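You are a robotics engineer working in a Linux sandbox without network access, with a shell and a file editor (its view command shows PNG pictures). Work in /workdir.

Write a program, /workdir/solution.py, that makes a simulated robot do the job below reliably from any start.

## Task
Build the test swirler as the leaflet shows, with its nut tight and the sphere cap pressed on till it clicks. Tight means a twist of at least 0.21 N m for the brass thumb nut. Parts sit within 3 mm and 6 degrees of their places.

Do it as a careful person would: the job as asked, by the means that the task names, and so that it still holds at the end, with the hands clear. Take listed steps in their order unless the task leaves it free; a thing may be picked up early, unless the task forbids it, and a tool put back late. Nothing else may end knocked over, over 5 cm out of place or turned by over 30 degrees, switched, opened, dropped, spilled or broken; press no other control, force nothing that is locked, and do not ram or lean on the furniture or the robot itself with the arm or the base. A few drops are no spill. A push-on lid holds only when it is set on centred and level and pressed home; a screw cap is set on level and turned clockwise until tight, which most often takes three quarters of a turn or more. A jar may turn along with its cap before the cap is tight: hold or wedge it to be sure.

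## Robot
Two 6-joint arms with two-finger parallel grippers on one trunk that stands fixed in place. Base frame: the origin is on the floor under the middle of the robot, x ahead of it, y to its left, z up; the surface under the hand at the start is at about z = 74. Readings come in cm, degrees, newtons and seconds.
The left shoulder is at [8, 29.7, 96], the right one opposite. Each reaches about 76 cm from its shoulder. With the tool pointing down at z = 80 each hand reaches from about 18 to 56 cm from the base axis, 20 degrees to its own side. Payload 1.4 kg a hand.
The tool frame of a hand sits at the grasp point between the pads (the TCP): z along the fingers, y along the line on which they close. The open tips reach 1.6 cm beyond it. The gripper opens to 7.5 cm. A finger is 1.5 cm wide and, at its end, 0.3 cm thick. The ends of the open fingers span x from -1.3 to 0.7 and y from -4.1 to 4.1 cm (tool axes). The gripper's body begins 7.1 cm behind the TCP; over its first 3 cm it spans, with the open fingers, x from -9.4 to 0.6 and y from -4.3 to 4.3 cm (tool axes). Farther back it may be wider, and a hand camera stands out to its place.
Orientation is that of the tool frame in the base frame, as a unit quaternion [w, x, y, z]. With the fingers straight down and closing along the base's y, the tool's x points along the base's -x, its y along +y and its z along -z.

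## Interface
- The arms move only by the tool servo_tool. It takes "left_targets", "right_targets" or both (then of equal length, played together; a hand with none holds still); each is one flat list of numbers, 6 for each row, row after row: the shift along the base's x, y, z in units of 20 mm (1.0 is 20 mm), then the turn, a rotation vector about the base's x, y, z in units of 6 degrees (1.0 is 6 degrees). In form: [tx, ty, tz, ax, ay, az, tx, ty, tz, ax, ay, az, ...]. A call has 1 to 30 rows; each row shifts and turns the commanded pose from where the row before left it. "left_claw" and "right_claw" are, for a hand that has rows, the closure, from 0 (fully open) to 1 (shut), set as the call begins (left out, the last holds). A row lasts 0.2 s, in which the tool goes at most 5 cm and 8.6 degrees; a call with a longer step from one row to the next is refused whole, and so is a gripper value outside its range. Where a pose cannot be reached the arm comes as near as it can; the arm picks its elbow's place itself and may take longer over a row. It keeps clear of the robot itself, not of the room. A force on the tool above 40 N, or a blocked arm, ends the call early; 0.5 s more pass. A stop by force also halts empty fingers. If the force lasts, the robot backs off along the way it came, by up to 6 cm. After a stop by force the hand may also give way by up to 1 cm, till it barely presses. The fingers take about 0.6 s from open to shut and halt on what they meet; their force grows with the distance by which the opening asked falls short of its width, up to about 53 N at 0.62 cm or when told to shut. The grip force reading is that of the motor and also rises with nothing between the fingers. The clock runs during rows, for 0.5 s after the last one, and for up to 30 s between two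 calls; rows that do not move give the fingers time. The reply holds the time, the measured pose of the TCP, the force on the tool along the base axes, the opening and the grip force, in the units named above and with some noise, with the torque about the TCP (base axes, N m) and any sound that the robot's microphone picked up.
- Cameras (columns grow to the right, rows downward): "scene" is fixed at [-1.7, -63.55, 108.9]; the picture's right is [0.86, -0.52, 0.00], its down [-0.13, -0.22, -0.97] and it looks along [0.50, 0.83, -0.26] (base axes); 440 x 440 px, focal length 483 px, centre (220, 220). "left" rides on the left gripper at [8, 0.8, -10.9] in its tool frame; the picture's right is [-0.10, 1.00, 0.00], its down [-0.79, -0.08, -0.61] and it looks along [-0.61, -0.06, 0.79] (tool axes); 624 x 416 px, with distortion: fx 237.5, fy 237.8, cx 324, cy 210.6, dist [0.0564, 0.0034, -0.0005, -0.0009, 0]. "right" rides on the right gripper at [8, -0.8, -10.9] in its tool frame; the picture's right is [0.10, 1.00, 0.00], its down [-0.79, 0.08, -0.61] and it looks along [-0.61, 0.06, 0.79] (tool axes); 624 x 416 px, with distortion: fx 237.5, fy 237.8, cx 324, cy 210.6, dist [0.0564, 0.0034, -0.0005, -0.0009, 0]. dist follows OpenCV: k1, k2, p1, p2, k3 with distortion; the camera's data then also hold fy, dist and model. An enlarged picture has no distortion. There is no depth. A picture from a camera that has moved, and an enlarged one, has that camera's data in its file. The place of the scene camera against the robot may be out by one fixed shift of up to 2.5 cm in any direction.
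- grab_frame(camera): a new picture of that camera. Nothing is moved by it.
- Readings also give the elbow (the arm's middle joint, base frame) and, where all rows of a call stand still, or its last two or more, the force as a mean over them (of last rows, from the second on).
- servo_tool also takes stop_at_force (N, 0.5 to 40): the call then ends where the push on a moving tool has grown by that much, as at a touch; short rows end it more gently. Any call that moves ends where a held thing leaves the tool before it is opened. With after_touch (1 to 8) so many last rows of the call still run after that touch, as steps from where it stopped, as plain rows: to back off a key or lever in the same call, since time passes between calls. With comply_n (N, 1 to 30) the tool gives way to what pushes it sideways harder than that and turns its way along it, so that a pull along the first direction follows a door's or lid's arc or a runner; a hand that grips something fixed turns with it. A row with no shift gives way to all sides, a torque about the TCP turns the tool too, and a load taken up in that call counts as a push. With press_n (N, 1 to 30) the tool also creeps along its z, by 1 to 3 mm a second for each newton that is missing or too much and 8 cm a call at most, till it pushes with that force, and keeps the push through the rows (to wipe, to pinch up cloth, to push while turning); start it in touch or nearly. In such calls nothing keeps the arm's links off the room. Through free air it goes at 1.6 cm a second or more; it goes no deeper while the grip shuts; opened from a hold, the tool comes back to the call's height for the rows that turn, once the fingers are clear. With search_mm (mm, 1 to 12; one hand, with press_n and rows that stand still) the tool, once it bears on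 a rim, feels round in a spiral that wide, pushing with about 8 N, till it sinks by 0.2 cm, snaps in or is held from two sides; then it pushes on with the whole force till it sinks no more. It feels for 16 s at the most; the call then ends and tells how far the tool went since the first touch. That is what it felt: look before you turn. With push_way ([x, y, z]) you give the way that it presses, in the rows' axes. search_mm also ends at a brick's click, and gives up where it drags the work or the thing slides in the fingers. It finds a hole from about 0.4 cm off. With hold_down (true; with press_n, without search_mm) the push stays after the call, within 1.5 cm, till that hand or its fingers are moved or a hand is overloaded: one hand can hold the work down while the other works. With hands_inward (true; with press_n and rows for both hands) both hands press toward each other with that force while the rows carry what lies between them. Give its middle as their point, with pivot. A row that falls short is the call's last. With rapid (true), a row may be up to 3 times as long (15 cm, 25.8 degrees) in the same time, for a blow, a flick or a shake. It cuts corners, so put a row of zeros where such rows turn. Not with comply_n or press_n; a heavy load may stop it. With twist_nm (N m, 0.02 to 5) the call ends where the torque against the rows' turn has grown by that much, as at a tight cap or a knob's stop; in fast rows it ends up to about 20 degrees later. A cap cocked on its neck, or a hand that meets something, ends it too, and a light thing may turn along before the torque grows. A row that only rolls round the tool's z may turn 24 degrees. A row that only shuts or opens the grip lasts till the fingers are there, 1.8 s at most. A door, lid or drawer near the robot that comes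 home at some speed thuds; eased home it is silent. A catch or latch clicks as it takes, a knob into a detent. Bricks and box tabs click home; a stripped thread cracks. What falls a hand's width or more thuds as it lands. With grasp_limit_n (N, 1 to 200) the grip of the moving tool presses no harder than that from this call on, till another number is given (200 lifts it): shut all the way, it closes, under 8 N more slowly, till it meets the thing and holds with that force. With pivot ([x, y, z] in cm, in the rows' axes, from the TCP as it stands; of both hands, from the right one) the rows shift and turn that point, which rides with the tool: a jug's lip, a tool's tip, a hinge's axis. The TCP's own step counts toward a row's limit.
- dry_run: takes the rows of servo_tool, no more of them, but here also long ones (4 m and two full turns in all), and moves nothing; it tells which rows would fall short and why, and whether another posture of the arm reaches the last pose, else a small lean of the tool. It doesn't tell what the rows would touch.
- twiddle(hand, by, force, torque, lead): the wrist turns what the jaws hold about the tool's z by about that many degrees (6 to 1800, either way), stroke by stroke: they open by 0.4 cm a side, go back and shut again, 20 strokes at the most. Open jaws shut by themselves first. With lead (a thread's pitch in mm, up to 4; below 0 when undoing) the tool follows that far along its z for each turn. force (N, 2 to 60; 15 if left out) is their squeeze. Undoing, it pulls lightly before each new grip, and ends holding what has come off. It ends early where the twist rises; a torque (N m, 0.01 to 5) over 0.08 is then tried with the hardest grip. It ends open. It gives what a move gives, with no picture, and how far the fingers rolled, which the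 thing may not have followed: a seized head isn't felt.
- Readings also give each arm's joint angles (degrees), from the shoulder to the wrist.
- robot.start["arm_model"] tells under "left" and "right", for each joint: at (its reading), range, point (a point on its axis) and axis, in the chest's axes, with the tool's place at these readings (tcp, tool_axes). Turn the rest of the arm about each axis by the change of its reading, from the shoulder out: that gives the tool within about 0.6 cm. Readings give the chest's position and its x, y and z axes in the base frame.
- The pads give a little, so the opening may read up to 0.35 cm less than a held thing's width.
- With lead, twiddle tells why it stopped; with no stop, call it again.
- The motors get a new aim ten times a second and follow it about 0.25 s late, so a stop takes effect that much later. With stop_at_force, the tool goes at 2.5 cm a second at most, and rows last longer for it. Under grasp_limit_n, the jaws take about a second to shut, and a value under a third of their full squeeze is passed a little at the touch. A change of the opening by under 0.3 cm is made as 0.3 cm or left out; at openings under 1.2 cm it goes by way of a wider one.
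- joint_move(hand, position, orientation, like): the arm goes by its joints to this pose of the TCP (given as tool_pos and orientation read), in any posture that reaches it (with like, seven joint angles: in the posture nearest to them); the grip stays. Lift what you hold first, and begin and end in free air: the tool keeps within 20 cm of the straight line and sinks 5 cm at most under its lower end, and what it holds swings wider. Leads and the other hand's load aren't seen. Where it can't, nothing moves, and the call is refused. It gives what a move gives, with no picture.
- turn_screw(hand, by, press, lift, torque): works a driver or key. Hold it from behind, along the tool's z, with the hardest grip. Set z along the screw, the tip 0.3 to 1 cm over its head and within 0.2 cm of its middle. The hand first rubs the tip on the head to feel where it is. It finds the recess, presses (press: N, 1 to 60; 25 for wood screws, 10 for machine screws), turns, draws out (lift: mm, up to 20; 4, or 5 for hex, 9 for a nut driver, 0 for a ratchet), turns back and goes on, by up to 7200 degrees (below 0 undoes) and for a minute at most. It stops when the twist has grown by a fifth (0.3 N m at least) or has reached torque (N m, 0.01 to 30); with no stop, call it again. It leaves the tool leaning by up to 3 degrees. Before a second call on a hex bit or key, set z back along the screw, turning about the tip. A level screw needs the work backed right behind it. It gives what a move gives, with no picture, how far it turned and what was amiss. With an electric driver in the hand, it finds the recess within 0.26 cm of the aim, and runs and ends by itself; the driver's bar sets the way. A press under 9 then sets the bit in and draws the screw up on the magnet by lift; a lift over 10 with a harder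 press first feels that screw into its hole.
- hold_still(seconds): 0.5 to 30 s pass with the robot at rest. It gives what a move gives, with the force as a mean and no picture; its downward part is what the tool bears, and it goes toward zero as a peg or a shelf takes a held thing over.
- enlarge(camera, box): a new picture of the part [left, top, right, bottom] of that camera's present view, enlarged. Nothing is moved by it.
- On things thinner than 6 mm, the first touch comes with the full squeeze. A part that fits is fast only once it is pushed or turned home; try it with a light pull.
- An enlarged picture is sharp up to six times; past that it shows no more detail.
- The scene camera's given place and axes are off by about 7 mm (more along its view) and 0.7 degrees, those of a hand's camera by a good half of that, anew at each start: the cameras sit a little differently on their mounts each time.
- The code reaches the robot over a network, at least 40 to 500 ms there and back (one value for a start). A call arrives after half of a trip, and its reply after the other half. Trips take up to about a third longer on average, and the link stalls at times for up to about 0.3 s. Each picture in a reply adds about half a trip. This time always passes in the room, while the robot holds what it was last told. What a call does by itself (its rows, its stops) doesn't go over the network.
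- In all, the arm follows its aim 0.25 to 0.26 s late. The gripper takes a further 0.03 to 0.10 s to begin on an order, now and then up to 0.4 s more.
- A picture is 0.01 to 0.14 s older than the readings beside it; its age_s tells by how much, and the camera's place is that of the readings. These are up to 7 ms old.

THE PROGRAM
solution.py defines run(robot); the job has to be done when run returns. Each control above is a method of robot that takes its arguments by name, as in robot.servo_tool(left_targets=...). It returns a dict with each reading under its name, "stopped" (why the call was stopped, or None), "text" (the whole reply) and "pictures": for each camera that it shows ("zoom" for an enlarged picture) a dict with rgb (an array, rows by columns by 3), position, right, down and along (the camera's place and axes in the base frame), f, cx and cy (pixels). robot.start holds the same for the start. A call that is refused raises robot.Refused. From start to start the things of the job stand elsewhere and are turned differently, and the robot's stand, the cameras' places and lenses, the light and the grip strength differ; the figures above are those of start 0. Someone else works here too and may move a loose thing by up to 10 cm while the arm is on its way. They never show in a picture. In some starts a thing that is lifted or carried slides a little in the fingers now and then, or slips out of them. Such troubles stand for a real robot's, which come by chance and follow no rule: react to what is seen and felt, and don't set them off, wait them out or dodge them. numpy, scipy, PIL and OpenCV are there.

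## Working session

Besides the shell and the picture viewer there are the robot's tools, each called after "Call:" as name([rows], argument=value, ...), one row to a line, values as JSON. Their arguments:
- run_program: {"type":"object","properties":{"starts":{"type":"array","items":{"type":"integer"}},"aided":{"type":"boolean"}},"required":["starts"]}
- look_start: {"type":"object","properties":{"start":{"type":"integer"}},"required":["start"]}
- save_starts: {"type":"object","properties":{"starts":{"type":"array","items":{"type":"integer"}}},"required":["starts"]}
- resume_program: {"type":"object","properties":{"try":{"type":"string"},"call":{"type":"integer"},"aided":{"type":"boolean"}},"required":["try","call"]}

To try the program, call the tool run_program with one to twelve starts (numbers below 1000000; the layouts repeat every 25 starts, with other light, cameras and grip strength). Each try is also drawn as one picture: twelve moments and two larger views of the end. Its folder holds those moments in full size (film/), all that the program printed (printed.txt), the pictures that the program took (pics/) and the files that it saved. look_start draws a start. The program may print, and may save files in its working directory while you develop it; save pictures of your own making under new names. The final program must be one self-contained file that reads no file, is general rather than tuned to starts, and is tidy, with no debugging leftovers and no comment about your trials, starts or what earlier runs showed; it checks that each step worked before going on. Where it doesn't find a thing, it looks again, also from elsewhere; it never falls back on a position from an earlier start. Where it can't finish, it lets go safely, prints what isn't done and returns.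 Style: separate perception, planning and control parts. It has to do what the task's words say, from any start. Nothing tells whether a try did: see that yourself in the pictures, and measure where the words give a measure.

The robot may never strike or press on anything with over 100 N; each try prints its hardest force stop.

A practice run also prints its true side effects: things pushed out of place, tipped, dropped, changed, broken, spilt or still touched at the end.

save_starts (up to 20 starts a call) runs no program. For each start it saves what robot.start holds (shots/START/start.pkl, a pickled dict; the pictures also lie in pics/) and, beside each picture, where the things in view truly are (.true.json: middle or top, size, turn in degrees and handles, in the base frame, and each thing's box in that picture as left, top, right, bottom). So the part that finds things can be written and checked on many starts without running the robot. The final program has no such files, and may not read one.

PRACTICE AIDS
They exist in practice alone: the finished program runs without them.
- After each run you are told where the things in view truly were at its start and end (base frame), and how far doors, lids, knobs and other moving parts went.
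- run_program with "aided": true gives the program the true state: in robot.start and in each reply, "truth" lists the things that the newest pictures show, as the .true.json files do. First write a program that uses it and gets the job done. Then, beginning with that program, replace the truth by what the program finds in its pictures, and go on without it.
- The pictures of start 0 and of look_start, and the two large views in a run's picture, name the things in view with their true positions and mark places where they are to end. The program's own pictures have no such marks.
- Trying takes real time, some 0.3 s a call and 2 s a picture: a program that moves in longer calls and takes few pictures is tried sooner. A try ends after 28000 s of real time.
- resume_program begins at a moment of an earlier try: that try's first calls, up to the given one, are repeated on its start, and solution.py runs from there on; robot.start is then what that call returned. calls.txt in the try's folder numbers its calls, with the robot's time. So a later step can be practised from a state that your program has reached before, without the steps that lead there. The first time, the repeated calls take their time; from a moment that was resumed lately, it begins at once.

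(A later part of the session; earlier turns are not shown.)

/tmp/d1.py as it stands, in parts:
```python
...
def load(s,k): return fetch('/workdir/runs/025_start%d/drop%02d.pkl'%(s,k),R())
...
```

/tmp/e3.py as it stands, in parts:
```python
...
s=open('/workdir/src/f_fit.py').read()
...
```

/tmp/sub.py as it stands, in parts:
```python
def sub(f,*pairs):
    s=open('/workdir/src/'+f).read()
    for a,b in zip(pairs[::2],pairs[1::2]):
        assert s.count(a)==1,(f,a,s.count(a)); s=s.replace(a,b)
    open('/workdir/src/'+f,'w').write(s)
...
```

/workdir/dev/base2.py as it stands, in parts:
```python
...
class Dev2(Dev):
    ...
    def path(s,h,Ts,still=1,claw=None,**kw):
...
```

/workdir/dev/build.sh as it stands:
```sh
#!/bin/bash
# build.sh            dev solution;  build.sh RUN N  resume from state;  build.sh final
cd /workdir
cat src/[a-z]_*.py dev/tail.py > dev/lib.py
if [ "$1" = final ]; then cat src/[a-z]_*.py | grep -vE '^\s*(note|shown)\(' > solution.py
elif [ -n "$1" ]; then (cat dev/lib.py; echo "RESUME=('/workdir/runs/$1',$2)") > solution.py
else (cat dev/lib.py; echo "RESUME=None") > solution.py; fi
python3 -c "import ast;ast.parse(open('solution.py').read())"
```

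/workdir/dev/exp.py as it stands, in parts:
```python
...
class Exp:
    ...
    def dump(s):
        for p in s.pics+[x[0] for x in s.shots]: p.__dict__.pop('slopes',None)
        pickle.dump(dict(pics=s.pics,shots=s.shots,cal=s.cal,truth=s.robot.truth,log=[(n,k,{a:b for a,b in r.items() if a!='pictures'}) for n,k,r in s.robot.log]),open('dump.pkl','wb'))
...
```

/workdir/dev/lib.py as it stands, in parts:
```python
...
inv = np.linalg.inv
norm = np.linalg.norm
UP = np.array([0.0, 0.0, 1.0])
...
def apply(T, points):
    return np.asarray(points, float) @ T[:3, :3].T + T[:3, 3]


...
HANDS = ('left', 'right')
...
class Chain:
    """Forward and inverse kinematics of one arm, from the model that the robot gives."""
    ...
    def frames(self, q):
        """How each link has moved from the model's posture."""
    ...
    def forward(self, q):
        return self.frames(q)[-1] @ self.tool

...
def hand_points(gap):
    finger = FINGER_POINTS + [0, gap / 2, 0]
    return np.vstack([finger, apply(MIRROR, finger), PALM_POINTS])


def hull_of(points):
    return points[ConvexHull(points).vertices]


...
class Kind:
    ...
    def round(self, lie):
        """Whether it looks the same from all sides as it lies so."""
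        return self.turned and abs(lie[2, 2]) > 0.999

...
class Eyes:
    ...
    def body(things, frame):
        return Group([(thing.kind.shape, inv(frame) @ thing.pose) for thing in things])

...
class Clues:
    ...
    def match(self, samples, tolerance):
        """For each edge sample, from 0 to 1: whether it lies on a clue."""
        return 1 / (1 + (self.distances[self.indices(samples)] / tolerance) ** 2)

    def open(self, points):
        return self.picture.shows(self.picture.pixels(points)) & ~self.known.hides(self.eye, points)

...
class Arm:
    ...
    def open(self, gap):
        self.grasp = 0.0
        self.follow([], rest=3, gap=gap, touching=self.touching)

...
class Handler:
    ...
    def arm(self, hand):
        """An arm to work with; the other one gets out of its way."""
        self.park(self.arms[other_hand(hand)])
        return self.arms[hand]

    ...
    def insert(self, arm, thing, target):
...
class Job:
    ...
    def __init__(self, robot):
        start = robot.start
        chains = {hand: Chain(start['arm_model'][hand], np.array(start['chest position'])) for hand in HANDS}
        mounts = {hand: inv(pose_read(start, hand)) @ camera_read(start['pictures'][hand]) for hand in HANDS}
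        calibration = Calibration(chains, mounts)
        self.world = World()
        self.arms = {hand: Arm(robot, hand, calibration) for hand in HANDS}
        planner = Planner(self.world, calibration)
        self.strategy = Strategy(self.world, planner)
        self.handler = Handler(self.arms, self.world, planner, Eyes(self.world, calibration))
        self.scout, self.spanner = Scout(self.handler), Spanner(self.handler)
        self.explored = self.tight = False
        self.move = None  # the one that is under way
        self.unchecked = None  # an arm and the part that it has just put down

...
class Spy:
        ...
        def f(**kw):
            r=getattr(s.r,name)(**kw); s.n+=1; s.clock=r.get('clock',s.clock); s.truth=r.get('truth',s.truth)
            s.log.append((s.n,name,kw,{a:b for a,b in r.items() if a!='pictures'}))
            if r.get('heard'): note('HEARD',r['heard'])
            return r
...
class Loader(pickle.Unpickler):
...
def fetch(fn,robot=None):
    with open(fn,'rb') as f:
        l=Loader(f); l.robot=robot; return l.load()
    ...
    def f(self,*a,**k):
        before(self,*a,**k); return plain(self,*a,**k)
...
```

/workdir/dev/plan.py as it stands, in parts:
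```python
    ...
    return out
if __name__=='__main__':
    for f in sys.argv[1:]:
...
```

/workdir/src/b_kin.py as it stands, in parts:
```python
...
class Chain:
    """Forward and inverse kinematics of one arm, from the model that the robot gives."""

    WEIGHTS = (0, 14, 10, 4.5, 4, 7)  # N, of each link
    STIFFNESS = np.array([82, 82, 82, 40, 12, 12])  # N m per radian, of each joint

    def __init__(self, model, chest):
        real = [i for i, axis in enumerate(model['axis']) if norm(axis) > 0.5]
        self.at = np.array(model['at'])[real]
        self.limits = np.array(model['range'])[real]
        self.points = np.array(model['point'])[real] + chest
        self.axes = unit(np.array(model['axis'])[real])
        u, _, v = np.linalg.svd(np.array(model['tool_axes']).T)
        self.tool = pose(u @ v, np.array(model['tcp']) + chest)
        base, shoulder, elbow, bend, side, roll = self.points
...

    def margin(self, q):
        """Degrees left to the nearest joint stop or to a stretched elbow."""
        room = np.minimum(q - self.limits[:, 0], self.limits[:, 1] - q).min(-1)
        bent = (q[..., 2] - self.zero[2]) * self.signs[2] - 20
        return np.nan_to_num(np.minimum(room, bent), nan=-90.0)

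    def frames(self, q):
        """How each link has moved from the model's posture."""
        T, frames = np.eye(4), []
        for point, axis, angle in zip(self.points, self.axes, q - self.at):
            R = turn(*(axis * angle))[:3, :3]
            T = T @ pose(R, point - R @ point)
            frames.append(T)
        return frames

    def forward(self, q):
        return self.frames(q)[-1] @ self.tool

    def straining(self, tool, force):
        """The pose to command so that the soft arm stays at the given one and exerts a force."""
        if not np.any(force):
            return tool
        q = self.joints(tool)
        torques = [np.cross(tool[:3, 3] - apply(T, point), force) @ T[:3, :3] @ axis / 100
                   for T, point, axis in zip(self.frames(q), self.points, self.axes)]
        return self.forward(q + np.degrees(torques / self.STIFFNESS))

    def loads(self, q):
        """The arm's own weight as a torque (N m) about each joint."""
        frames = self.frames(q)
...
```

Call:
run_program(starts=[0], aided=true)

```text
start 0: the program ran to its end; ended at 607 s after 1602 calls; force stops 0; side effects: none; picture: runs/032_start0/film.png
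truly, at the start (base frame, cm): swirler back plate middle [44.6, 13.3, 80.8], turned -177.0 degrees; swirler vane middle [39.5, 41.4, 76.5], turned -112.0 degrees; swirler vane middle [36.9, 35.1, 76.5], turned -112.0 degrees; swirler vane middle [43.0, 40.0, 76.5], turned -112.0 degrees; swirler vane middle [40.5, 33.7, 76.5], turned -112.0 degrees; swirler vane middle [46.6, 38.5, 76.5], turned -112.0 degrees; swirler vane middle [44.0, 32.2, 76.5], turned -112.0 degrees; swirler vane middle [50.1, 37.1, 76.5], turned -112.0 degrees; swirler vane middle [47.5, 30.8, 76.5], turned -112.0 degrees; swirler vane middle [53.6, 35.7, 76.5], turned -112.0 degrees; swirler hub middle [61.7, 17.5, 76.7], turned 96.0 degrees; swirler shroud middle [49.9, -5.6, 76.0], turned 76.0 degrees; neck plug middle [34.0, -13.4, 75.1], turned 98.0 degrees; clamp collar middle [49.4, -26.6, 74.4], turned 89.0 degrees; brass thumb nut middle [31.2, 6.3, 74.7], turned -164.0 degrees; sphere cap middle [37.8, -0.4, 75.0], turned 42.0 degrees
truly, at the end (base frame, cm): swirler back plate middle [44.6, 13.3, 80.8], turned -177.0 degrees; swirler vane middle [39.5, 41.4, 76.5], turned -112.0 degrees; swirler vane middle [36.9, 35.1, 76.5], turned -112.0 degrees; swirler vane middle [43.0, 40.0, 76.5], turned -112.0 degrees; swirler vane middle [40.5, 33.7, 76.5], turned -112.0 degrees; swirler vane middle [46.6, 38.5, 76.5], turned -112.0 degrees; swirler vane middle [44.0, 32.2, 76.5], turned -112.0 degrees; swirler vane middle [50.1, 37.1, 76.5], turned -112.0 degrees; swirler vane middle [47.5, 30.8, 76.5], turned -112.0 degrees; swirler vane middle [53.6, 35.7, 76.5], turned -112.0 degrees; swirler hub middle [61.7, 17.5, 76.7], turned 96.0 degrees; swirler shroud middle [49.9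, -5.6, 76.0], turned 76.0 degrees; neck plug middle [34.0, -13.4, 75.1], turned 98.0 degrees; clamp collar middle [49.4, -26.6, 74.4], turned 89.0 degrees; brass thumb nut middle [31.2, 6.3, 74.7], turned -164.0 degrees; sphere cap middle [37.8, -0.4, 75.0], turned 42.0 degrees
left [[-148.  173.]
 [ -88.  118.]
 [   2.  175.]
 [ -88.   88.]
 [   2.  178.]
 [-118.  118.]] [[  5.99  30.01  91.88]
 [  7.97  29.72  95.97]
 [  9.31  29.53 122.34]
 [ 34.16  25.96 119.96]
 [ 38.05  25.41 112.55]
 [ 34.12  25.95 109.03]] [  8.17   2.93 106.23  71.03  89.66   8.13]
[ 83.46  84.13  50.76 -50.12 114.52  71.99] left hand would fall short: row 6 (row 6: the arm would meet the robot's body; short by 15.1 cm and 22.0 degrees; no clear posture reaches the last pose from here)
[  31.22   11.34  156.79  -13.6   105.75 -112.22] every row is in reach
[ -6.13 -71.1  162.34  21.53  22.54 -91.29] every row is in reach
right [[-148.  173.]
 [ -88.  118.]
 [   2.  175.]
 [ -88.   88.]
 [   2.  178.]
 [-118.  118.]] [[  5.99 -29.99  91.88]
 [  7.34 -28.52  95.97]
 [ 14.51 -20.74 120.16]
 [ 31.6   -2.18 119.91]
 [ 34.27   0.7  112.5 ]
 [ 31.59  -2.21 108.98]] [47.35 23.63 80.7  75.82 90.16 47.24]
[-72.23  18.46 153.49  56.64   5.28  26.29] every row is in reach
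[ 82.2   24.77 124.2   40.99 153.67  76.06] right hand would fall short: row 5, 6 (row 5: the arm would meet the robot's body; short by 0.3 cm and 1.0 degrees; no clear posture reaches the last pose from here; it does with the tool turned by [0.0, 28.0, -11.0] degrees about the base axes)
[-27.44  59.42 106.91  71.27  36.54 -72.24] every row is in reach
```

```bash
cd /workdir; cat > /tmp/dry.py <<'E'
import sys; sys.path.insert(0,'dev')
from lib import *
import re
out=pickle.load(open('runs/032_start0/dry.pkl','rb')); start=fetch('runs/032_start0/start.pkl')
chains={h:Chain(start['arm_model'][h],np.array(start['chest position'])) for h in HANDS}
S=[]; why=Counter()
for h,q0,q,r in out:
    qs=np.linspace(q0,q,7)[1:]
    if r.startswith('every'): bad=[]
    elif r.startswith('REF'): why[r[:60]]+=1; continue
    else:
        bad=[int(x) for x in re.match(r'.*?short: row ([\d, ]+)',r)[1].replace(',',' ').split()]
        w=re.search(r'\(row \d+: ([^;]*)',r)[1]; why[w]+=1
    first=min(bad) if bad else 7
    for k,x in enumerate(qs,1):
        if k<first: S.append((h,x,0,''))
        elif k==first: S.append((h,x,1,w))
if __name__=='__main__':
    print(why)
    for h in HANDS:
        ch=chains[h]
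        for hh,x,b,w in S:
            if hh==h and b and 'body' in w and np.random.rand()<.35:
                F=ch.frames(x); T=ch.forward(x)
                print(h[0],x.round(),'elb',apply(F[2],ch.points[2]).round(),'bend',apply(F[3],ch.points[3]).round(),'tcp',T[:3,3].round(),'cam',apply(T,[9,0,-12]).round())
E
python3 /tmp/dry.py | sed 's/  */ /g; s/\. / /g; s/\.\]/]/g' | head -70
```

```text
Counter({"the arm would meet the robot's body": 443, 'the arm would meet the other arm': 14})
l [ 83 84 51 -50 115 72] elb [ 9 2 99] bend [ 12 -20 86] tcp [ 18 -43 86] cam [ 4 -38 83]
l [ 75 69 74 -22 160 68] elb [ 13 4 105] bend [ 18 -15 89] tcp [ 36 -24 79] cam [ 22 -29 74]
l [-71 14 151 18 48 -75] elb [ 9 38 122] bend [ 13 50 100] tcp [19 45 77] cam [ 5 47 80]
l [-66 -9 152 8 17 -34] elb [ 5 28 122] bend [ 13 46 106] tcp [28 43 91] cam [14 43 87]
l [ 52 -39 146 71 98 -67] elb [ -3 41 117] bend [ 13 22 115] tcp [17 26 92] cam [ 20 33 104]
l [ 80 49 119 -42 163 63] elb [ 10 8 113] bend [12 -3 91] tcp [ 29 -11 80] cam [ 15 -15 74]
l [ 78 36 126 -16 134 -112] elb [ 10 13 117] bend [12 -0 96] tcp [29 -8 83] cam [25 -3 97]
l [ -2 69 133 73 3 29] elb [ 33 31 105] bend [29 31 80] tcp [24 14 85] cam [29 26 92]
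l [-50 23 129 62 63 -49] elb [ 14 39 120] bend [ 24 52 102] tcp [18 37 84] cam [ 9 44 93]
l [ 39 53 163 -40 168 -92] elb [ 24 16 112] bend [17 21 89] tcp [28 34 82] cam [22 27 93]
l [ 26 -31 144 65 142 2] elb [ -4 35 119] bend [ 18 24 115] tcp [20 38 97] cam [ 8 33 103]
l [ 59 -7 152 12 115 -55] elb [ 5 31 122] bend [ 15 15 105] tcp [27 15 85] cam [23 25 96]
l [ 19 -38 139 61 114 1] elb [ -7 35 117] bend [ 16 26 118] tcp [21 32 95] cam [ 8 31 103]
l [-23 26 144 46 16 -2] elb [ 18 35 120] bend [28 39 97] tcp [24 20 89] cam [15 29 97]
l [ 20 -31 144 68 95 -67] elb [ -5 34 119] bend [ 19 25 114] tcp [18 32 91] cam [ 18 39 104]
l [-53 14 138 58 62 -71] elb [ 11 37 122] bend [ 21 50 103] tcp [17 37 83] cam [ 6 46 90]
l [-14 -28 152 53 86 -72] elb [ -4 27 119] bend [ 19 33 111] tcp [18 36 86] cam [12 44 97]
l [-30 11 132 69 71 -38] elb [ 12 33 122] bend [ 29 43 106] tcp [16 33 87] cam [11 40 99]
l [ 46 10 145 56 155 66] elb [ 11 25 122] bend [ 22 14 102] tcp [24 31 88] cam [10 24 88]
l [ 65 14 141 -15 83 -72] elb [ 10 22 122] bend [ 16 8 102] tcp [24 -4 82] cam [30 9 89]
l [ 72 -22 163 1 103 -107] elb [ 4 38 120] bend [ 10 18 105] tcp [22 7 88] cam [ 25 14 101]
l [ 38 -31 171 50 168 -93] elb [ -3 37 119] bend [ 13 25 104] tcp [23 39 97] cam [ 18 29 108]
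l [-42 -16 159 31 54 73] elb [ 2 26 121] bend [ 17 40 105] tcp [26 30 87] cam [ 23 27 101]
l [ 55 -35 142 77 105 -25] elb [ -2 41 117] bend [ 13 20 116] tcp [15 28 94] cam [ 11 35 107]
l [ 31 -43 146 44 104 19] elb [ -8 38 115] bend [ 14 25 116] tcp [23 23 93] cam [ 9 24 98]
l [ 54 34 139 37 120 -44] elb [ 16 16 118] bend [21 9 94] tcp [23 26 78] cam [23 25 93]
l [ 77 -0 163 15 165 -62] elb [ 6 28 122] bend [ 9 16 101] tcp [26 21 93] cam [ 15 23 103]
l [ 79 15 142 -33 113 -37] elb [ 8 21 121] bend [ 10 7 101] tcp [22 -8 86] cam [20 7 88]
l [ 46 -66 154 54 155 -7] elb [ -9 46 107] bend [ 7 28 114] tcp [ 22 35 100] cam [ 7 36 99]
l [ 71 17 135 32 123 0] elb [ 9 21 121] bend [ 14 5 102] tcp [21 14 81] cam [12 19 92]
l [ 18 29 160 15 158 -82] elb [ 20 26 119] bend [22 25 94] tcp [23 43 86] cam [24 34 98]
l [-25 18 132 60 73 30] elb [ 15 34 121] bend [ 31 42 103] tcp [21 29 85] cam [ 21 28 100]
l [ 66 61 136 -52 159 -81] elb [ 16 7 109] bend [15 8 84] tcp [33 11 76] cam [22 15 85]
l [-19 21 145 41 56 26] elb [ 17 34 121] bend [28 38 98] tcp [19 23 82] cam [17 26 97]
l [-49 -32 160 57 56 69] elb [ -2 21 118] bend [ 13 38 108] tcp [21 28 89] cam [ 20 26 104]
l [ 60 50 115 75 116 -11] elb [ 17 11 113] bend [23 0 91] tcp [20 23 84] cam [19 16 97]
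l [-13 16 148 45 40 28] elb [ 15 32 121] bend [27 35 99] tcp [19 19 87] cam [ 16 25 100]
l [ 41 24 123 70 99 -47] elb [ 16 21 120] bend [ 29 9 102] tcp [21 25 86] cam [ 26 26 100]
l [ 8 -25 139 60 113 21] elb [ -3 31 120] bend [ 22 28 116] tcp [21 33 92] cam [ 10 27 101]
l [-31 9 152 -0 66 -2] elb [ 11 33 122] bend [ 23 40 101] tcp [29 36 78] cam [16 34 85]
l [ 36 21 129 58 73 -97] elb [ 15 23 121] bend [ 29 13 102] tcp [20 19 80] cam [31 26 88]
l [-18 45 127 68 43 -31] elb [ 26 37 115] bend [35 39 91] tcp [19 23 84] cam [16 35 93]
l [-88 -82 171 52 9 64] elb [ 5 6 100] bend [ 6 30 106] tcp [ 23 32 100] cam [ 12 23 105]
l [ 41 18 141 46 109 -8] elb [ 14 23 121] bend [ 25 14 100] tcp [18 27 81] cam [14 27 96]
l [ 56 31 130 50 119 -57] elb [ 15 17 119] bend [22 6 97] tcp [25 22 81] cam [27 20 96]
l [-53 28 147 79 33 15] elb [ 15 42 119] bend [19 48 95] tcp [21 26 95] cam [ 18 36 106]
l [-49 33 123 69 62 51] elb [ 17 42 118] bend [27 54 98] tcp [24 35 86] cam [ 28 39 100]
l [ 65 32 128 82 140 -94] elb [ 13 15 118] bend [19 3 97] tcp [27 21 90] cam [30 8 96]
l [78 75 36 86 99 25] elb [ 12 3 103] bend [ 17 -21 99] tcp [ 15 -10 78] cam [ 9 -7 91]
l [ 45 -6 166 -5 110 9] elb [ 5 31 122] bend [ 15 21 101] tcp [23 20 78] cam [10 25 84]
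l [-46 1 172 -13 64 41] elb [ 8 32 122] bend [14 38 99] tcp [24 34 78] cam [16 26 88]
l [ 26 -24 143 77 125 32] elb [ -2 34 120] bend [ 20 23 114] tcp [15 34 93] cam [ 5 27 102]
l [ 59 -8 159 -3 128 75] elb [ 5 31 122] bend [ 14 17 103] tcp [25 11 83] cam [11 7 85]
l [-50 51 140 29 56 46] elb [ 20 47 113] bend [21 48 87] tcp [21 29 75] cam [22 33 89]
l [-21 45 153 -18 38 27] elb [ 25 37 115] bend [24 37 90] tcp [25 22 73] cam [15 26 84]
l [ 35 6 148 40 118 26] elb [ 10 27 122] bend [ 23 18 103] tcp [19 29 81] cam [ 9 24 92]
l [-11 -37 173 -35 5 71] elb [ -8 27 117] bend [ 13 31 104] tcp [ 21 16 102] cam [ 9 25 100]
l [-75 20 129 67 50 -98] elb [ 9 41 121] bend [ 13 58 103] tcp [17 43 84] cam [ 4 50 86]
l [ 2 39 138 69 143 -21] elb [ 25 29 116] bend [32 29 92] tcp [16 44 89] cam [ 21 36 101]
l [ 6 -45 173 28 44 70] elb [-11 32 115] bend [ 12 29 104] tcp [16 14 89] cam [ 7 18 101]
l [ 21 42 136 77 141 -20] elb [ 24 23 116] bend [31 20 92] tcp [20 39 91] cam [ 24 30 102]
l [ 35 60 135 67 152 -9] elb [ 26 16 109] bend [26 16 84] tcp [22 37 86] cam [21 26 96]
l [ 75 42 114 56 162 -15] elb [ 11 11 116] bend [15 -4 96] tcp [28 10 88] cam [17 11 98]
l [ 9 47 127 71 29 -92] elb [ 27 27 114] bend [35 26 90] tcp [16 16 82] cam [17 31 81]
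l [ 16 -1 156 21 77 -17] elb [ 8 30 122] bend [ 23 25 103] tcp [20 24 78] cam [12 31 89]
l [-21 -6 137 67 32 -14] elb [ 5 30 122] bend [ 26 38 111] tcp [22 22 96] cam [ 12 30 103]
l [ 6 11 138 60 127 -11] elb [ 13 29 122] bend [ 31 27 104] tcp [19 39 88] cam [ 15 34 102]
l [ 9 25 152 -18 54 36] elb [ 19 28 120] bend [26 27 96] tcp [28 15 76] cam [17 19 86]
l [-27 -9 149 39 90 25] elb [ 4 29 122] bend [ 22 38 107] tcp [20 35 83] cam [14 28 95]Exception ignored on flushing sys.stdout:
BrokenPipeError: [Errno 32] Broken pipe
```

```bash
cd /workdir; cat > /tmp/dry2.py <<'E'
exec(open('/tmp/dry.py').read().split("if __name__")[0])
S=[s for s in S if not (s[2] and 'body' not in s[3])]
P=hull_of(hand_points(7.5))
def seg(p,a,b):
    t=np.clip(((p-a)@(b-a))/((b-a)@(b-a)),0,1); return norm(p-a-t[:,None]*(b-a),axis=1)
D=[];y=[];Q=[]
for h,x,b,w in S:
    ch=chains[h]; F=ch.frames(x); T=ch.forward(x)
    sh,el,be=[apply(F[i],ch.points[i]) for i in (1,2,3)]; wr=apply(T,ch.wrist)
    D.append(dict(hand=apply(T,hand_points(7.5)[::3]),sh=sh,el=el,be=be,wr=wr,base=ch.base,T=T)); y.append(b); Q.append(x)
y=np.array(y,bool); Q=np.array(Q); print(len(y),y.sum())
pickle.dump((D,y,Q),open('/tmp/dry3.pkl','wb'))
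# free-space envelope: lowest x of any hand point by height
for name,get in (('hand',lambda d:d['hand']),('links',lambda d:np.vstack([np.linspace(d['el'],d['be'],9),np.linspace(d['be'],d['wr'],3)]))):
    pts=np.vstack([get(d) for d,b in zip(D,y) if not b]); pts[:,1]=abs(pts[:,1])
    print(name,'min x by z (rows) and |y| (cols 0,4,..56)')
    for z in range(72,116,3):
        print(z,' '.join('%4.0f'%pts[(abs(pts[:,2]-z)<1.5)&(abs(pts[:,1]-yy)<2),0].min(initial=99) for yy in range(0,57,4)))
E
python3 /tmp/dry2.py
```

```text
9091 443
hand min x by z (rows) and |y| (cols 0,4,..56)
72   19   18   19   18   14   12   16   15   15   17   17   15   12   10    9
75   18   17   16   17   13   12   15   15   16   16   16   15   12    9    9
78   19   18   16   16   15   15   17   16   17   16   16   12    6   11    9
81   20   18   16   17   17   17   16   16   15   16   16   10   -1   -1    4
84   14   15   16   14   12   13   15   14   12   11    9    7   -1   -0    1
87   13   12   11    8    6   10   11   11   10    9   10    2    1    2    0
90    5    7   10    5    6    6    6   11   11    8    5    2    3    2    5
93    4    5    6    1    4    5    5   12   11    5    2    3    3    3    3
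96    7    5    2    1    2    5    5   10   11    2    2    1    3    1    3
99    3    3    0    1    2    3    2    7    2    3    1    1    2    2    5
102    1    3    1    1    3    0    1    3   -1   -0    2    1    2    2    5
105    3    0   -0    0    2   -0    1    3   -1    0    2    2    2    3    5
108    0    1   -0   -1    3   -1    1    2    1    2    2    2    2    2    5
111    1    2    1    2    3    2    2    2    3    3    3    3    2    2    6
114    8    3    3    2    1    1    2    1    2    3    3    3    3    2    4
links min x by z (rows) and |y| (cols 0,4,..56)
72   99   99   99   22   20   99   99   99   99   99   24   99   99   99   99
75   33   38   99   23   99   17   99   99   99   99   20   26   99   99   14
78   50   28   33   23   21   26   25   22   28   31   24   26   17   99   99
81   38   24   29   24   24   23   24   22   25   25   24   26   15   25   18
84   26   23   21   23   26   22   21   21   21   25   24   20   14   19   22
87   25   20   21   23   21   20   21   21   20   25   19   23   14   10   20
90   17   16   15   13   19   17   23   20   20   20   18   24   10   10   21
93   19   17   14    9   12   16   16   18   21   19   18    9   14   14   16
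96   17   14   14    9   10   11   15   19   21   17    6    9    8   -3   13
99   10   10   -1  -12  -12  -15   13   17  -18   17   12  -13    7   -6    6
102    9    7   -0   -9  -10  -13  -17   14  -18  -17  -12  -14   -8   -4   14
105    7    8   -5   -7  -13  -15  -16  -17  -17  -17  -14  -11  -10   -5   12
108    9    6   -1   -8  -11  -13  -15  -16  -16  -15  -14  -11   -8    1   11
111    6    6    6   -6  -10  -12  -14  -14  -15  -14  -12  -10   -6    8   20
114    8    6    6   -1   -7  -11  -11  -13  -12  -12  -10   -7   -3    8   13
```

```bash
cd /workdir; cat > /tmp/dry4.py <<'E'
import sys; sys.path.insert(0,'dev')
from lib import *
D,y,Q=pickle.load(open('/tmp/dry3.pkl','rb'))
T=np.array([d['T'] for d in D]); g=lambda k:np.array([d[k] for d in D])
sh,el,be,wr,base=map(g,('sh','el','be','wr','base'))
print(apply(inv(T[0]),wr[0]),apply(inv(T[0]),be[0]))
loc=lambda p:T[:,:3,:3]@np.array(p,float)+T[:,:3,3]
sp={'tcp':loc((0,0,0)),'fin':loc((-2,0,-3)),'palm':loc((-4.4,0,-8)),'palmb':loc((-8,0,-8)),'wr':wr,'w2':loc((-4.4,0,-14)),'cam':loc((9,0,-12)),'be':be,'fore':(el+be)/2,'el':el}
def seg(p,a,b):
    t=np.clip(((p-a)*(b-a)).sum(1)/((b-a)**2).sum(1),0,1); return norm(p-a-t[:,None]*(b-a),axis=1)
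def boxd(p,X=15,Z=84,Y=40):
    d=np.stack([p[:,0]-X,p[:,2]-Z,abs(p[:,1])-Y],1); return norm(np.maximum(d,0),axis=1)+np.minimum(d.max(1),0)
ob={'stand':boxd,'base':lambda p:seg(p,np.c_[base,np.full(len(p),80)],np.c_[base,np.full(len(p),96)]),'pole':lambda p:norm(p[:,:2]-[0,0],axis=1),'upper':lambda p:seg(p,sh,el)}
F={(a,b):f(p) for a,p in sp.items() for b,f in ob.items() if not (a in('el','fore') and b=='upper')}
left=y.copy(); used=np.zeros(len(y),bool)
for step in range(9):
    best=None
    for k,v in F.items():
        for t in np.percentile(v[~y],[0,.1,.3,.6,1,1.5,2,3]):
            gain=(left&(v<t)).sum()-.25*((~y)&(~used)&(v<t)).sum()
            if best is None or gain>best[0]: best=gain,k,t
    _,k,t=best; used|=F[k]<t; left&=~used
    print(k,round(t,1),'min free %.1f'%F[k][~y].min(),'left',left.sum(),'free lost',(used&~y).sum())
for i in np.flatnonzero(left)[:25]: print(Q[i].round(),{k:v[i].round().astype(int).tolist() for k,v in sp.items() if k in('tcp','cam','be','el')})
E
python3 /tmp/dry4.py
```

```text
[ -4.39   0.   -16.63] [ -4.51   0.53 -24.01]
('palm', 'stand') 12.2 min free 5.5 left 135 free lost 260
('cam', 'upper') 6.5 min free 4.5 left 75 free lost 312
('cam', 'stand') 3.9 min free 2.2 left 47 free lost 332
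('palm', 'base') 13.5 min free 11.0 left 20 free lost 349
('be', 'stand') 6.4 min free 6.4 left 16 free lost 349
('palm', 'upper') 12.0 min free 9.7 left 15 free lost 350
('cam', 'base') 7.6 min free 6.4 left 14 free lost 352
('tcp', 'stand') 2.1 min free 2.1 left 14 free lost 352
('tcp', 'stand') 2.1 min free 2.1 left 14 free lost 352
[ 56. -39. 143.  50. 101.  24.] {'tcp': [17, 16, 93], 'cam': [6, 23, 99], 'be': [12, 21, 117], 'el': [-2, 42, 117]}
[ 34. -22. 145.  55. 155.  52.] {'tcp': [25, 33, 94], 'cam': [13, 25, 93], 'be': [19, 21, 112], 'el': [-1, 35, 120]}
[ 89.  40.  96. -34. 160.  28.] {'tcp': [22, -24, 96], 'cam': [9, -22, 88], 'be': [7, -10, 103], 'el': [6, 11, 116]}
[-66.  -9. 152.   8.  17. -34.] {'tcp': [28, 43, 91], 'cam': [14, 43, 87], 'be': [13, 46, 106], 'el': [5, 28, 122]}
[ 49. -23. 144.  68. 121.  89.] {'tcp': [17, 24, 89], 'cam': [8, 14, 95], 'be': [16, 18, 113], 'el': [1, 36, 120]}
[ 34. -37. 138.  73. 129.  49.] {'tcp': [19, 31, 96], 'cam': [7, 23, 100], 'be': [15, 24, 118], 'el': [-6, 38, 117]}
[-10.   7. 136.  55. 128.  65.] {'tcp': [21, 40, 85], 'cam': [21, 26, 90], 'be': [30, 34, 106], 'el': [11, 31, 122]}
[ 64.   9. 127.  12.  83.  81.] {'tcp': [18, -8, 89], 'cam': [8, -4, 99], 'be': [18, 5, 109], 'el': [9, 25, 122]}
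[-55.  20. 122.  63.  77.  30.] {'tcp': [21, -41, 86], 'cam': [21, -39, 101], 'be': [24, -55, 105], 'el': [12, -39, 121]}
[-49.   9. 129.  66.  69. -16.] {'tcp': [19, -37, 88], 'cam': [11, -39, 101], 'be': [24, -50, 108], 'el': [10, -34, 122]}
[  2. -54. 153.  26.  94.  10.] {'tcp': [29, -30, 96], 'cam': [14, -28, 96], 'be': [12, -30, 114], 'el': [-13, -31, 111]}
[-36.  50. 104.  79.  91. -67.] {'tcp': [18, -44, 81], 'cam': [19, -55, 91], 'be': [37, -53, 94], 'el': [24, -43, 113]}
[  4. -13. 149.  38. 105.  29.] {'tcp': [22, -31, 84], 'cam': [13, -24, 94], 'be': [23, -29, 108], 'el': [2, -30, 122]}
[-64. -43. 158.  36.  77. -43.] {'tcp': [15, -46, 88], 'cam': [2, -40, 94], 'be': [10, -38, 110], 'el': [-1, -16, 115]}
```

```bash
cd /workdir; cat > /tmp/dry5.py <<'E'
exec(open('/tmp/dry4.py').read().split("F={(a,b)")[0])
names='X Z Y top palm_s cam_s be_s tcp_s palm_b cam_b palm_u cam_u be_p cam_p el_p fore_p'.split()
p=np.array([15,84,40,96,12,4,6.5,2,13.5,7.6,12,6.5,12,7,8,8.])
U={k:seg(sp[k],sh,el) for k in('palm','cam')}; PO={k:norm(sp[k][:,:2],axis=1) for k in sp}
def room(p):
    d=dict(zip(names,p)); B=lambda k:boxd(sp[k],d['X'],d['Z'],d['Y'])-d[k+'_s']
    b=lambda k:np.hypot(norm(sp[k][:,:2]-base,axis=1),np.maximum(sp[k][:,2]-d['top'],0))-d[k+'_b']
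    return np.array([B('palm'),B('cam'),B('be'),B('tcp'),b('palm'),b('cam'),U['palm']-d['palm_u'],U['cam']-d['cam_u']]+[PO[k]-d[k+'_p'] for k in('be','cam','el','fore')])
def cost(p):
    r=room(p).min(0); return 25*np.clip(r[y]+.3,0,2).sum()+np.clip(.3-r[~y],0,1).sum()
rng=np.random.default_rng(0); c=cost(p)
for it in range(6000):
    q=p+rng.normal(size=len(p))*.7*(rng.uniform(size=len(p))<.2); cq=cost(q)
    if cq<=c: p,c=q,cq
R=room(p); r=R.min(0)
print(dict(zip(names,p.round(1).tolist())),c,'missed',(r[y]>0).sum(),r[y].max(),'lost',(r[~y]<0).sum())
print('sole reason',[(int(((R[i]<0)&y&((R<0).sum(0)==1)).sum()),int(((R[i]<0)&~y).sum())) for i in range(len(R))])
E
python3 /tmp/dry5.py
```

```text
[ -4.39   0.   -16.63] [ -4.51   0.53 -24.01]
{'X': 14.9, 'Z': 84.6, 'Y': 42.4, 'top': 94.3, 'palm_s': 12.2, 'cam_s': 3.8, 'be_s': 6.3, 'tcp_s': 0.6, 'palm_b': 12.5, 'cam_b': 9.1, 'palm_u': 12.6, 'cam_u': 6.2, 'be_p': 0.9, 'cam_p': -5.4, 'el_p': -2.1, 'fore_p': 6.7} 453.14546995449797 missed 3 0.9765320037974856 lost 439
sole reason [(165, 317), (26, 35), (4, 1), (0, 0), (0, 2), (8, 51), (17, 44), (13, 41), (0, 0), (0, 0), (0, 0), (1, 1)]
```

```bash
cd /workdir; cat /tmp/sub.py; python3 - <<'E'
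import sys; sys.path.insert(0,'/tmp')
from sub import *
sub('src/b_kin.py','''    def margin(self, q):
        """Degrees left to the nearest joint stop or to a stretched elbow."""
        room = np.minimum(q - self.limits[:, 0], self.limits[:, 1] - q).min(-1)
        bent = (q[..., 2] - self.zero[2]) * self.signs[2] - 20
        return np.nan_to_num(np.minimum(room, bent), nan=-90.0)
''','''    def margin(self, q):
        """Degrees left to the nearest joint stop, to a stretched elbow, or to the robot's own body."""
        angles = (q - self.zero) * self.signs
        room = np.minimum(q - self.limits[:, 0], self.limits[:, 1] - q).min(-1)
        return np.nan_to_num(np.min([room, angles[..., 2] - 20, 5 * self._body_room(angles)], 0), nan=-90.0)

    def _body_room(self, angles):
        """The room that is left, beyond what the robot keeps by itself, to its stand and to the upper arm."""
        swing, shoulder, elbow, wrist, sideways, roll = np.moveaxis(np.radians(angles)[..., None], -2, 0)
        out = np.concatenate([np.cos(swing), np.sin(swing), 0 * swing], -1)
        across = np.cross(UP, out)
        upper, fore, last = (out * np.sin(a) + UP * np.cos(a) for a in np.cumsum([shoulder, elbow, wrist], 0))
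        z = last * np.cos(sideways) + across * np.sin(sideways)
        x = np.cross(across, last) * np.cos(roll) + np.cross(z, np.cross(across, last)) * np.sin(roll)
        root = np.r_[self.base, self.shoulder[1]]
        bend = root + out * self.shoulder[0] + self.links[0] * upper + self.links[1] * fore
        palm, camera = (bend + self.links[2] * last + a * x + b * z for a, b in ((0, 8.6), (13.4, 4.6)))

        def to_stand(p):
            return norm(np.maximum(abs(p * [0, 1, 0]) + p * [1, 0, 1] - self.STAND, 0), axis=-1)

        def to_link(p, direction, length):
            along = ((p - root) * direction).sum(-1, keepdims=True).clip(0, length)
            return norm(p - root - along * direction, axis=-1)

        return np.min([to_stand(palm) - 12, to_stand(camera) - 3.8, to_stand(bend) - 6.3,
                       to_link(palm, upper, self.links[0]) - 13, to_link(camera, upper, self.links[0]) - 7.2,
                       to_link(camera + 1.5 * UP, -UP, 20) - 9], 0)
''','''    STIFFNESS = np.array([82, 82, 82, 40, 12, 12])  # N m per radian, of each joint
''','''    STIFFNESS = np.array([82, 82, 82, 40, 12, 12])  # N m per radian, of each joint
    STAND = (15, 42.4, 84.6)  # the x of its front, the y of its sides and the z of its top
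''')
E
dev/build.sh; cat > /tmp/dry6.py <<'E'
exec(open('/tmp/dry.py').read().split("if __name__")[0])
S=[s for s in S if not (s[2] and 'body' not in s[3])]
r=np.array([chains[h]._body_room((x-chains[h].zero)*chains[h].signs) for h,x,b,w in S]); y=np.array([s[2] for s in S],bool)
print('missed',np.sort(r[y])[-8:],'lost',[(r[~y]<t).sum() for t in (-3,-2,-1,0,.6)])
ch=chains['left']
for q in ([4.2,-3.8,156,4.8,77.7,-22.2],[43.8,7,151.6,-2.9,75.6,33.9],[32.1,-.8,152.7,18,67.7,37.1],[19.1,-6.2,157.3,-1.7,83.5,-10.3],[36.1,-53.4,144.3,65.4,79.9,-82.4],[76.2,60,52.5,75.3,114.6,-71.6]):
    q=np.array(q); T=ch.forward(q); F=ch.frames(q); print(q,ch._body_room((q-ch.zero)*ch.signs),'cam',apply(T,[9,0,-12]),'palm',apply(T,[-4.4,0,-8]),'be',apply(F[3],ch.points[3]))
import glob
for f in sorted(glob.glob('runs/027*/log.pkl')):
    L=pickle.load(open(f,'rb')); o=[]
    for h in HANDS:
        q=np.array([np.delete(r[h+'_joint angles'],2) for n,name,kw,r in L if name=='servo_tool']); o.append(chains[h]._body_room((q-chains[h].zero)*chains[h].signs).min())
    print(f,np.array(o))
E
python3 /tmp/dry6.py
```

```text
def sub(f,*pairs):
    s=open('/workdir/src/'+f).read()
    for a,b in zip(pairs[::2],pairs[1::2]):
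        assert s.count(a)==1,(f,a,s.count(a)); s=s.replace(a,b)
    open('/workdir/src/'+f,'w').write(s)
def between(f,a,b,new):
    s=open('/workdir/src/'+f).read(); i=s.index(a); j=s.index(b,i) if b else len(s)
    open('/workdir/src/'+f,'w').write(s[:i]+new+s[j:])Traceback (most recent call last):
  File "<stdin>", line 3, in <module>
  File "/tmp/sub.py", line 2, in sub
    s=open('/workdir/src/'+f).read()
      ~~~~^^^^^^^^^^^^^^^^^^^
FileNotFoundError: [Errno 2] No such file or directory: '/workdir/src/src/b_kin.py'
Traceback (most recent call last):
  File "/tmp/dry6.py", line 3, in <module>
    r=np.array([chains[h]._body_room((x-chains[h].zero)*chains[h].signs) for h,x,b,w in S]); y=np.array([s[2] for s in S],bool)
                ^^^^^^^^^^^^^^^^^^^^
AttributeError: 'Chain' object has no attribute '_body_room'
```

```bash
cd /workdir; python3 - <<'E'
import sys; sys.path.insert(0,'/tmp')
from sub import *
sub('b_kin.py','''    def margin(self, q):
        """Degrees left to the nearest joint stop or to a stretched elbow."""
        room = np.minimum(q - self.limits[:, 0], self.limits[:, 1] - q).min(-1)
        bent = (q[..., 2] - self.zero[2]) * self.signs[2] - 20
        return np.nan_to_num(np.minimum(room, bent), nan=-90.0)
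''','''    def margin(self, q):
        """Degrees left to the nearest joint stop, to a stretched elbow, or to the robot's own body."""
        angles = (q - self.zero) * self.signs
        room = np.minimum(q - self.limits[:, 0], self.limits[:, 1] - q).min(-1)
        return np.nan_to_num(np.min([room, angles[..., 2] - 20, 5 * self._body_room(angles)], 0), nan=-90.0)

    def _body_room(self, angles):
        """The room that is left, beyond what the robot keeps by itself, to its stand and to the upper arm."""
        swing, shoulder, elbow, wrist, sideways, roll = np.moveaxis(np.radians(angles)[..., None], -2, 0)
        out = np.concatenate([np.cos(swing), np.sin(swing), 0 * swing], -1)
        across = np.cross(UP, out)
        upper, fore, last = (out * np.sin(a) + UP * np.cos(a) for a in np.cumsum([shoulder, elbow, wrist], 0))
        z = last * np.cos(sideways) + across * np.sin(sideways)
        x = np.cross(across, last) * np.cos(roll) + np.cross(z, np.cross(across, last)) * np.sin(roll)
        root = np.r_[self.base, self.shoulder[1]]
        bend = root + out * self.shoulder[0] + self.links[0] * upper + self.links[1] * fore
        palm, camera = (bend + self.links[2] * last + a * x + b * z for a, b in ((0, 8.6), (13.4, 4.6)))

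        def to_stand(p):
            return norm(np.maximum(abs(p * [0, 1, 0]) + p * [1, 0, 1] - self.STAND, 0), axis=-1)

        def to_link(p, direction, length):
            along = ((p - root) * direction).sum(-1, keepdims=True).clip(0, length)
            return norm(p - root - along * direction, axis=-1)

        return np.min([to_stand(palm) - 12, to_stand(camera) - 3.8, to_stand(bend) - 6.3,
                       to_link(palm, upper, self.links[0]) - 13, to_link(camera, upper, self.links[0]) - 7.2,
                       to_link(camera + 1.5 * UP, -UP, 20) - 9], 0)
''','''    STIFFNESS = np.array([82, 82, 82, 40, 12, 12])  # N m per radian, of each joint
''','''    STIFFNESS = np.array([82, 82, 82, 40, 12, 12])  # N m per radian, of each joint
    STAND = (15, 42.4, 84.6)  # the x of its front, the y of its sides and the z of its top
''')
E
dev/build.sh; python3 /tmp/dry6.py
```

```text
missed [0.24 0.29 0.3  0.31 0.43 0.44 1.11 1.23] lost [np.int64(63), np.int64(110), np.int64(210), np.int64(374), np.int64(527)]
[  4.2  -3.8 156.    4.8  77.7 -22.2] -1.0154639888170411 cam [16.89 33.18 86.63] palm [28.96 26.47 88.87] be [ 22.92  28.76 103.44]
[ 43.8   7.  151.6  -2.9  75.6  33.9] -3.175082348759977 cam [10.09 14.45 87.85] palm [23.43 10.31 87.2 ] be [ 20.23  16.34 101.56]
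[ 32.1  -0.8 152.7  18.   67.7  37.1] -3.8504397753803428 cam [ 9.09 17.16 93.23] palm [22.18 15.99 88.44] be [ 21.62  20.2  103.59]
[ 19.1  -6.2 157.3  -1.7  83.5 -10.3] -1.0146378407974765 cam [17.12 28.12 86.4 ] palm [28.7  21.11 89.92] be [ 21.33  24.69 103.67]
[ 36.1 -53.4 144.3  65.4  79.9 -82.4] 0.6857640631529947 cam [ 20.89  34.32 103.53] palm [ 14.61  21.85 102.77] be [ 10.34  26.83 117.32]
[ 76.2  60.   52.5  75.3 114.6 -71.6] -3.8617485494807404 cam [ 29.76 -10.23  99.65] palm [ 20.86 -15.48  90.22] be [ 17.86 -18.35 105.33]
runs/027_start50/log.pkl [-2.59  4.37]
runs/027_start51/log.pkl [4.67 4.56]
runs/027_start52/log.pkl [-2.96 -2.52]
runs/027_start53/log.pkl [2.14 4.66]
runs/027_start54/log.pkl [2.9  4.66]
runs/027_start56/log.pkl [-1.8   4.64]
runs/027_start57/log.pkl [-0.38  4.68]
runs/027_start58/log.pkl [ 3.13 -2.88]
runs/027_start59/log.pkl [0.9  4.59]
runs/027_start60/log.pkl [-1.04  4.36]
runs/027_start61/log.pkl [3.26 4.37]
```

```bash
cd /workdir; cat > /tmp/dry7.py <<'E'
exec(open('/tmp/dry.py').read().split("if __name__")[0])
import glob
S=[s for s in S if not (s[2] and 'body' not in s[3])]
for f in sorted(glob.glob('runs/02[4-7]*/log.pkl')+glob.glob('runs/031*/log.pkl')):
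    for n,name,kw,r in pickle.load(open(f,'rb')):
        for h in HANDS:
            if h+'_targets' in kw:
                q=np.delete(r[h+'_joint angles'],2); ch=chains[h]
                if ch._body_room((q-ch.zero)*ch.signs)<2: S.append((h,q,"robot's body" in r['text'],'log'))
S=[s for s in S if s[2] or chains[s[0]]._body_room((s[1]-chains[s[0]].zero)*chains[s[0]].signs)<4]
y=np.array([s[2] for s in S],bool); lg=np.array([s[3]=='log' for s in S]); print(len(y),y.sum(),lg.sum())
T=np.array([chains[h].forward(q) for h,q,_,_ in S]); Fs=[chains[h].frames(q) for h,q,_,_ in S]
sh,el,be=[np.array([apply(F[i],chains[s[0]].points[i]) for F,s in zip(Fs,S)]) for i in (1,2,3)]
base=np.array([chains[s[0]].base for s in S])
pickle.dump((T,sh,el,be,base,y,lg),open('/tmp/dry8.pkl','wb'))
E
python3 /tmp/dry7.py; cat > /tmp/dry9.py <<'E'
import sys; sys.path.insert(0,'dev')
from lib import *
T,sh,el,be,base,y,lg=pickle.load(open('/tmp/dry8.pkl','rb'))
loc=lambda p:T[:,:3,:3]@np.array(p,float)+T[:,:3,3]
def seg(p,a,b):
    t=np.clip(((p-a)*(b-a)).sum(1)/((b-a)**2).sum(1),0,1); return norm(p-a-t[:,None]*(b-a),axis=1)
def boxd(p,X,Z,Y):
    d=np.stack([p[:,0]-X,p[:,2]-Z,abs(p[:,1])-Y],1); return norm(np.maximum(d,0),axis=1)+np.minimum(d.max(1),0)
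# spheres x z r ; box X Z Y; base r, top ; upper r ; bend r
p=np.array([-4.4,-8,8, -1,-1,4, 9,-12,3.5, -4.4,-16,5, 15,84.6,42.4, 5,94, 3.5, 6.3])
def room(p):
    out=[boxd(be,*p[12:15])-p[18]]
    for x,z,r in p[:12].reshape(4,3):
        c=loc((x,0,z)); out+=[boxd(c,*p[12:15])-r,np.hypot(norm(c[:,:2]-base,axis=1),np.maximum(c[:,2]-p[16],0))-r-p[15],seg(c,sh,el)-r-p[17]]
    return np.array(out)
def cost(p):
    r=room(p).min(0); return 8*np.clip(r[y]+.3,0,2).sum()+np.clip(.3-r[~y],0,3).sum()
rng=np.random.default_rng(int(sys.argv[1])); c=cost(p)
for it in range(25000):
    q=p+rng.normal(size=len(p))*rng.choice([.2,.6,1.5])*(rng.uniform(size=len(p))<.15); cq=cost(q)
    if cq<=c+rng.exponential(1.5*(1-it/25000)): p,c=q,cq
R=room(p); r=R.min(0)
print(p.round(1),c,'missed',np.sort(r[y])[-12:],'lost',[int((r[~y]<t).sum()) for t in (-3,-2,-1,0)],'log',np.sort(r[lg&~y])[:6],r[lg&y])
print('sole reason',[(int(((R[i]<0)&y&((R<0).sum(0)==1)).sum()),int(((R[i]<0)&~y).sum())) for i in range(len(R))])
E
python3 /tmp/dry9.py 0 & python3 /tmp/dry9.py 1; wait
```

```text
2583 462 220
[ -4.1  -6.6   8.3  -1.3  -0.8   6.1   8.4 -12.5   3.2  -4.6 -16.8   4.3  15.5  84.9  41.9   5.4  95.8   3.1   5.7] 277.5028589917698 missed [-0.12 -0.11 -0.1   0.03  0.06  0.08  0.14  0.24  0.36  0.46  0.58  0.99] lost [4, 15, 54, 197] log [-0.93 -0.78 -0.74 -0.73 -0.64 -0.58] [-0.25 -0.35 -0.32 -0.49 -0.49 -0.49 -0.49 -3.01 -0.31 -0.12 -0.88 -0.88 -0.88 -0.88 -0.88 -0.79 -0.79 -0.79 -0.77]
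sole reason [(6, 0), (67, 63), (6, 25), (0, 9), (32, 50), (0, 5), (0, 2), (57, 40), (8, 31), (12, 18), (2, 2), (1, 0), (0, 0)]
[ -4.2  -6.4   8.   -1.5  -0.8   5.8   8.  -12.4   3.1  -3.3 -16.1   4.3  15.8  85.2  42.   -8.1  86.6   4.    5.8] 290.95086134856683 missed [0.01 0.01 0.04 0.1  0.13 0.21 0.23 0.31 0.35 0.38 0.76 1.19] lost [6, 12, 52, 193] log [-0.99 -0.94 -0.91 -0.77 -0.72 -0.62] [-0.23 -0.33 -0.3  -0.4  -0.4  -0.4  -0.4  -2.7  -0.27 -0.26 -1.09 -1.09 -1.09 -1.09 -1.09 -1.01 -1.01 -1.01 -0.99]
sole reason [(7, 4), (73, 61), (0, 0), (22, 15), (28, 51), (0, 0), (0, 4), (59, 39), (0, 0), (62, 49), (1, 2), (0, 0), (3, 2)]
```

```bash
cd /workdir; for d in runs/024* runs/027* runs/031*; do echo "$d: $(grep -E 'STOP|slipped|DROP|HEARD thud' $d/notes.txt | cut -c1-60 | sed 's/!! TROUBLE a part has//; s/out of the.*//' | tr '\n' ';' | cut -c1-420)"; done
```

```text
runs/024_start0: 
runs/024_start1: 273 HEARD thud;273 STOP stopped in row 6 (left hand): the held thing left t;
runs/024_start10: 
runs/024_start11: 
runs/024_start2: 
runs/024_start3: 
runs/024_start33: 434 HEARD thud;434 STOP stopped in row 7 (left hand): the held thing left t;435 HEARD thud, thud;
runs/024_start4: 150 HEARD thud;150 STOP stopped in row 8 (left hand): the held thing left t;227 STOP stopped in row 5 (left hand): the held thing left t;
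runs/024_start5: 
runs/024_start6: 505 STOP stopped in row 11 (left hand): the force on the too;516 STOP stopped in row 10 (left hand): the force on the too;599 STOP stopped in row 10 (left hand): the force on the too;620 STOP stopped in row 11 (left hand): the force on the too;681 STOP stopped in row 11 (left hand): the force on the too;711 STOP stopped in row 11 (left hand): the force on the too;753 STOP stopped in row 10 (left hand): the force on t
runs/024_start7: 
runs/024_start9: 131 STOP stopped in row 10 (left hand): the force on the too;564 STOP stopped in row 8 (left hand): the force on the tool;573 STOP stopped in row 8 (left hand): the force on the tool;580 STOP stopped in row 8 (left hand): the force on the tool;
runs/027_start50: 
runs/027_start51: 513 STOP stopped in row 4 (left hand): the force on the tool;514 HEARD thud;
runs/027_start52: 
runs/027_start53: 651 STOP stopped in row 9 (left hand): the force on the tool;
runs/027_start54: 
runs/027_start55: 123  slipped ;400  slipped ;
runs/027_start56: 
runs/027_start57: 428 STOP stopped in row 8 (left hand): the force on the tool;
runs/027_start58: 
runs/027_start59: 316 STOP stopped in row 8 (left hand): the force on the tool;650 STOP stopped in row 10 (left hand): the force on the too;666 STOP stopped in row 9 (left hand): the force on the tool;
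runs/027_start60: 136  slipped ;
runs/027_start61: 
runs/031_start75: 105 * DROP at [58.41 18.13 85.11];108  slipped ;328 * DROP at [45.51 34.41 81.56];331  slipped ;486 * DROP at [52.95 22.27 83.98];489  slipped ;800  slipped ;
runs/031_start76: 224 * DROP at [43.42 48.06 81.38];227  slipped ;498 * DROP at [48.06 33.50 85.44];501  slipped ;667 * DROP at [43.91 30.02 84.41];670  slipped ;
runs/031_start77: 249 * DROP at [48.33 10.59 86.30];252  slipped ;475 * DROP at [40.71 -0.26 84.46];478  slipped ;666 HEARD thud;
runs/031_start78: 459 * DROP at [43.26 2.99 83.80];462  slipped ;498 * DROP at [45.25 15.21 91.47];501  slipped ;573 STOP stopped in row 9 (left hand): the force on the tool;
runs/031_start79: 183 * DROP at [46.03 8.77 82.23];186  slipped ;224 * DROP at [28.88 30.91 83.60];227  slipped ;266 * DROP at [28.68 20.23 80.84];521  slipped ;
runs/031_start80: 142 * DROP at [38.92 6.36 84.87];145  slipped ;730 * DROP at [45.34 -14.22 79.25];733  slipped ;833 STOP stopped in row 9 (left hand): the force on the tool;866 STOP stopped in row 11 (left hand): the force on the too;868 * DROP at [34.46 9.43 81.36];871  slipped ;
runs/031_start82: 460 * DROP at [45.90 -18.38 82.72];463  slipped ;680 * DROP at [31.79 -7.38 78.96];683  slipped ;
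runs/031_start83: 143 * DROP at [49.46 21.60 84.57];146  slipped ;
runs/031_start84: 122 STOP stopped in row 6 (left hand): the arm was blocked; ;733 * DROP at [45.42 -10.90 85.73];734 HEARD thud;736  slipped ;
runs/031_start86: 135 * DROP at [31.73 38.45 87.53];138  slipped ;
```

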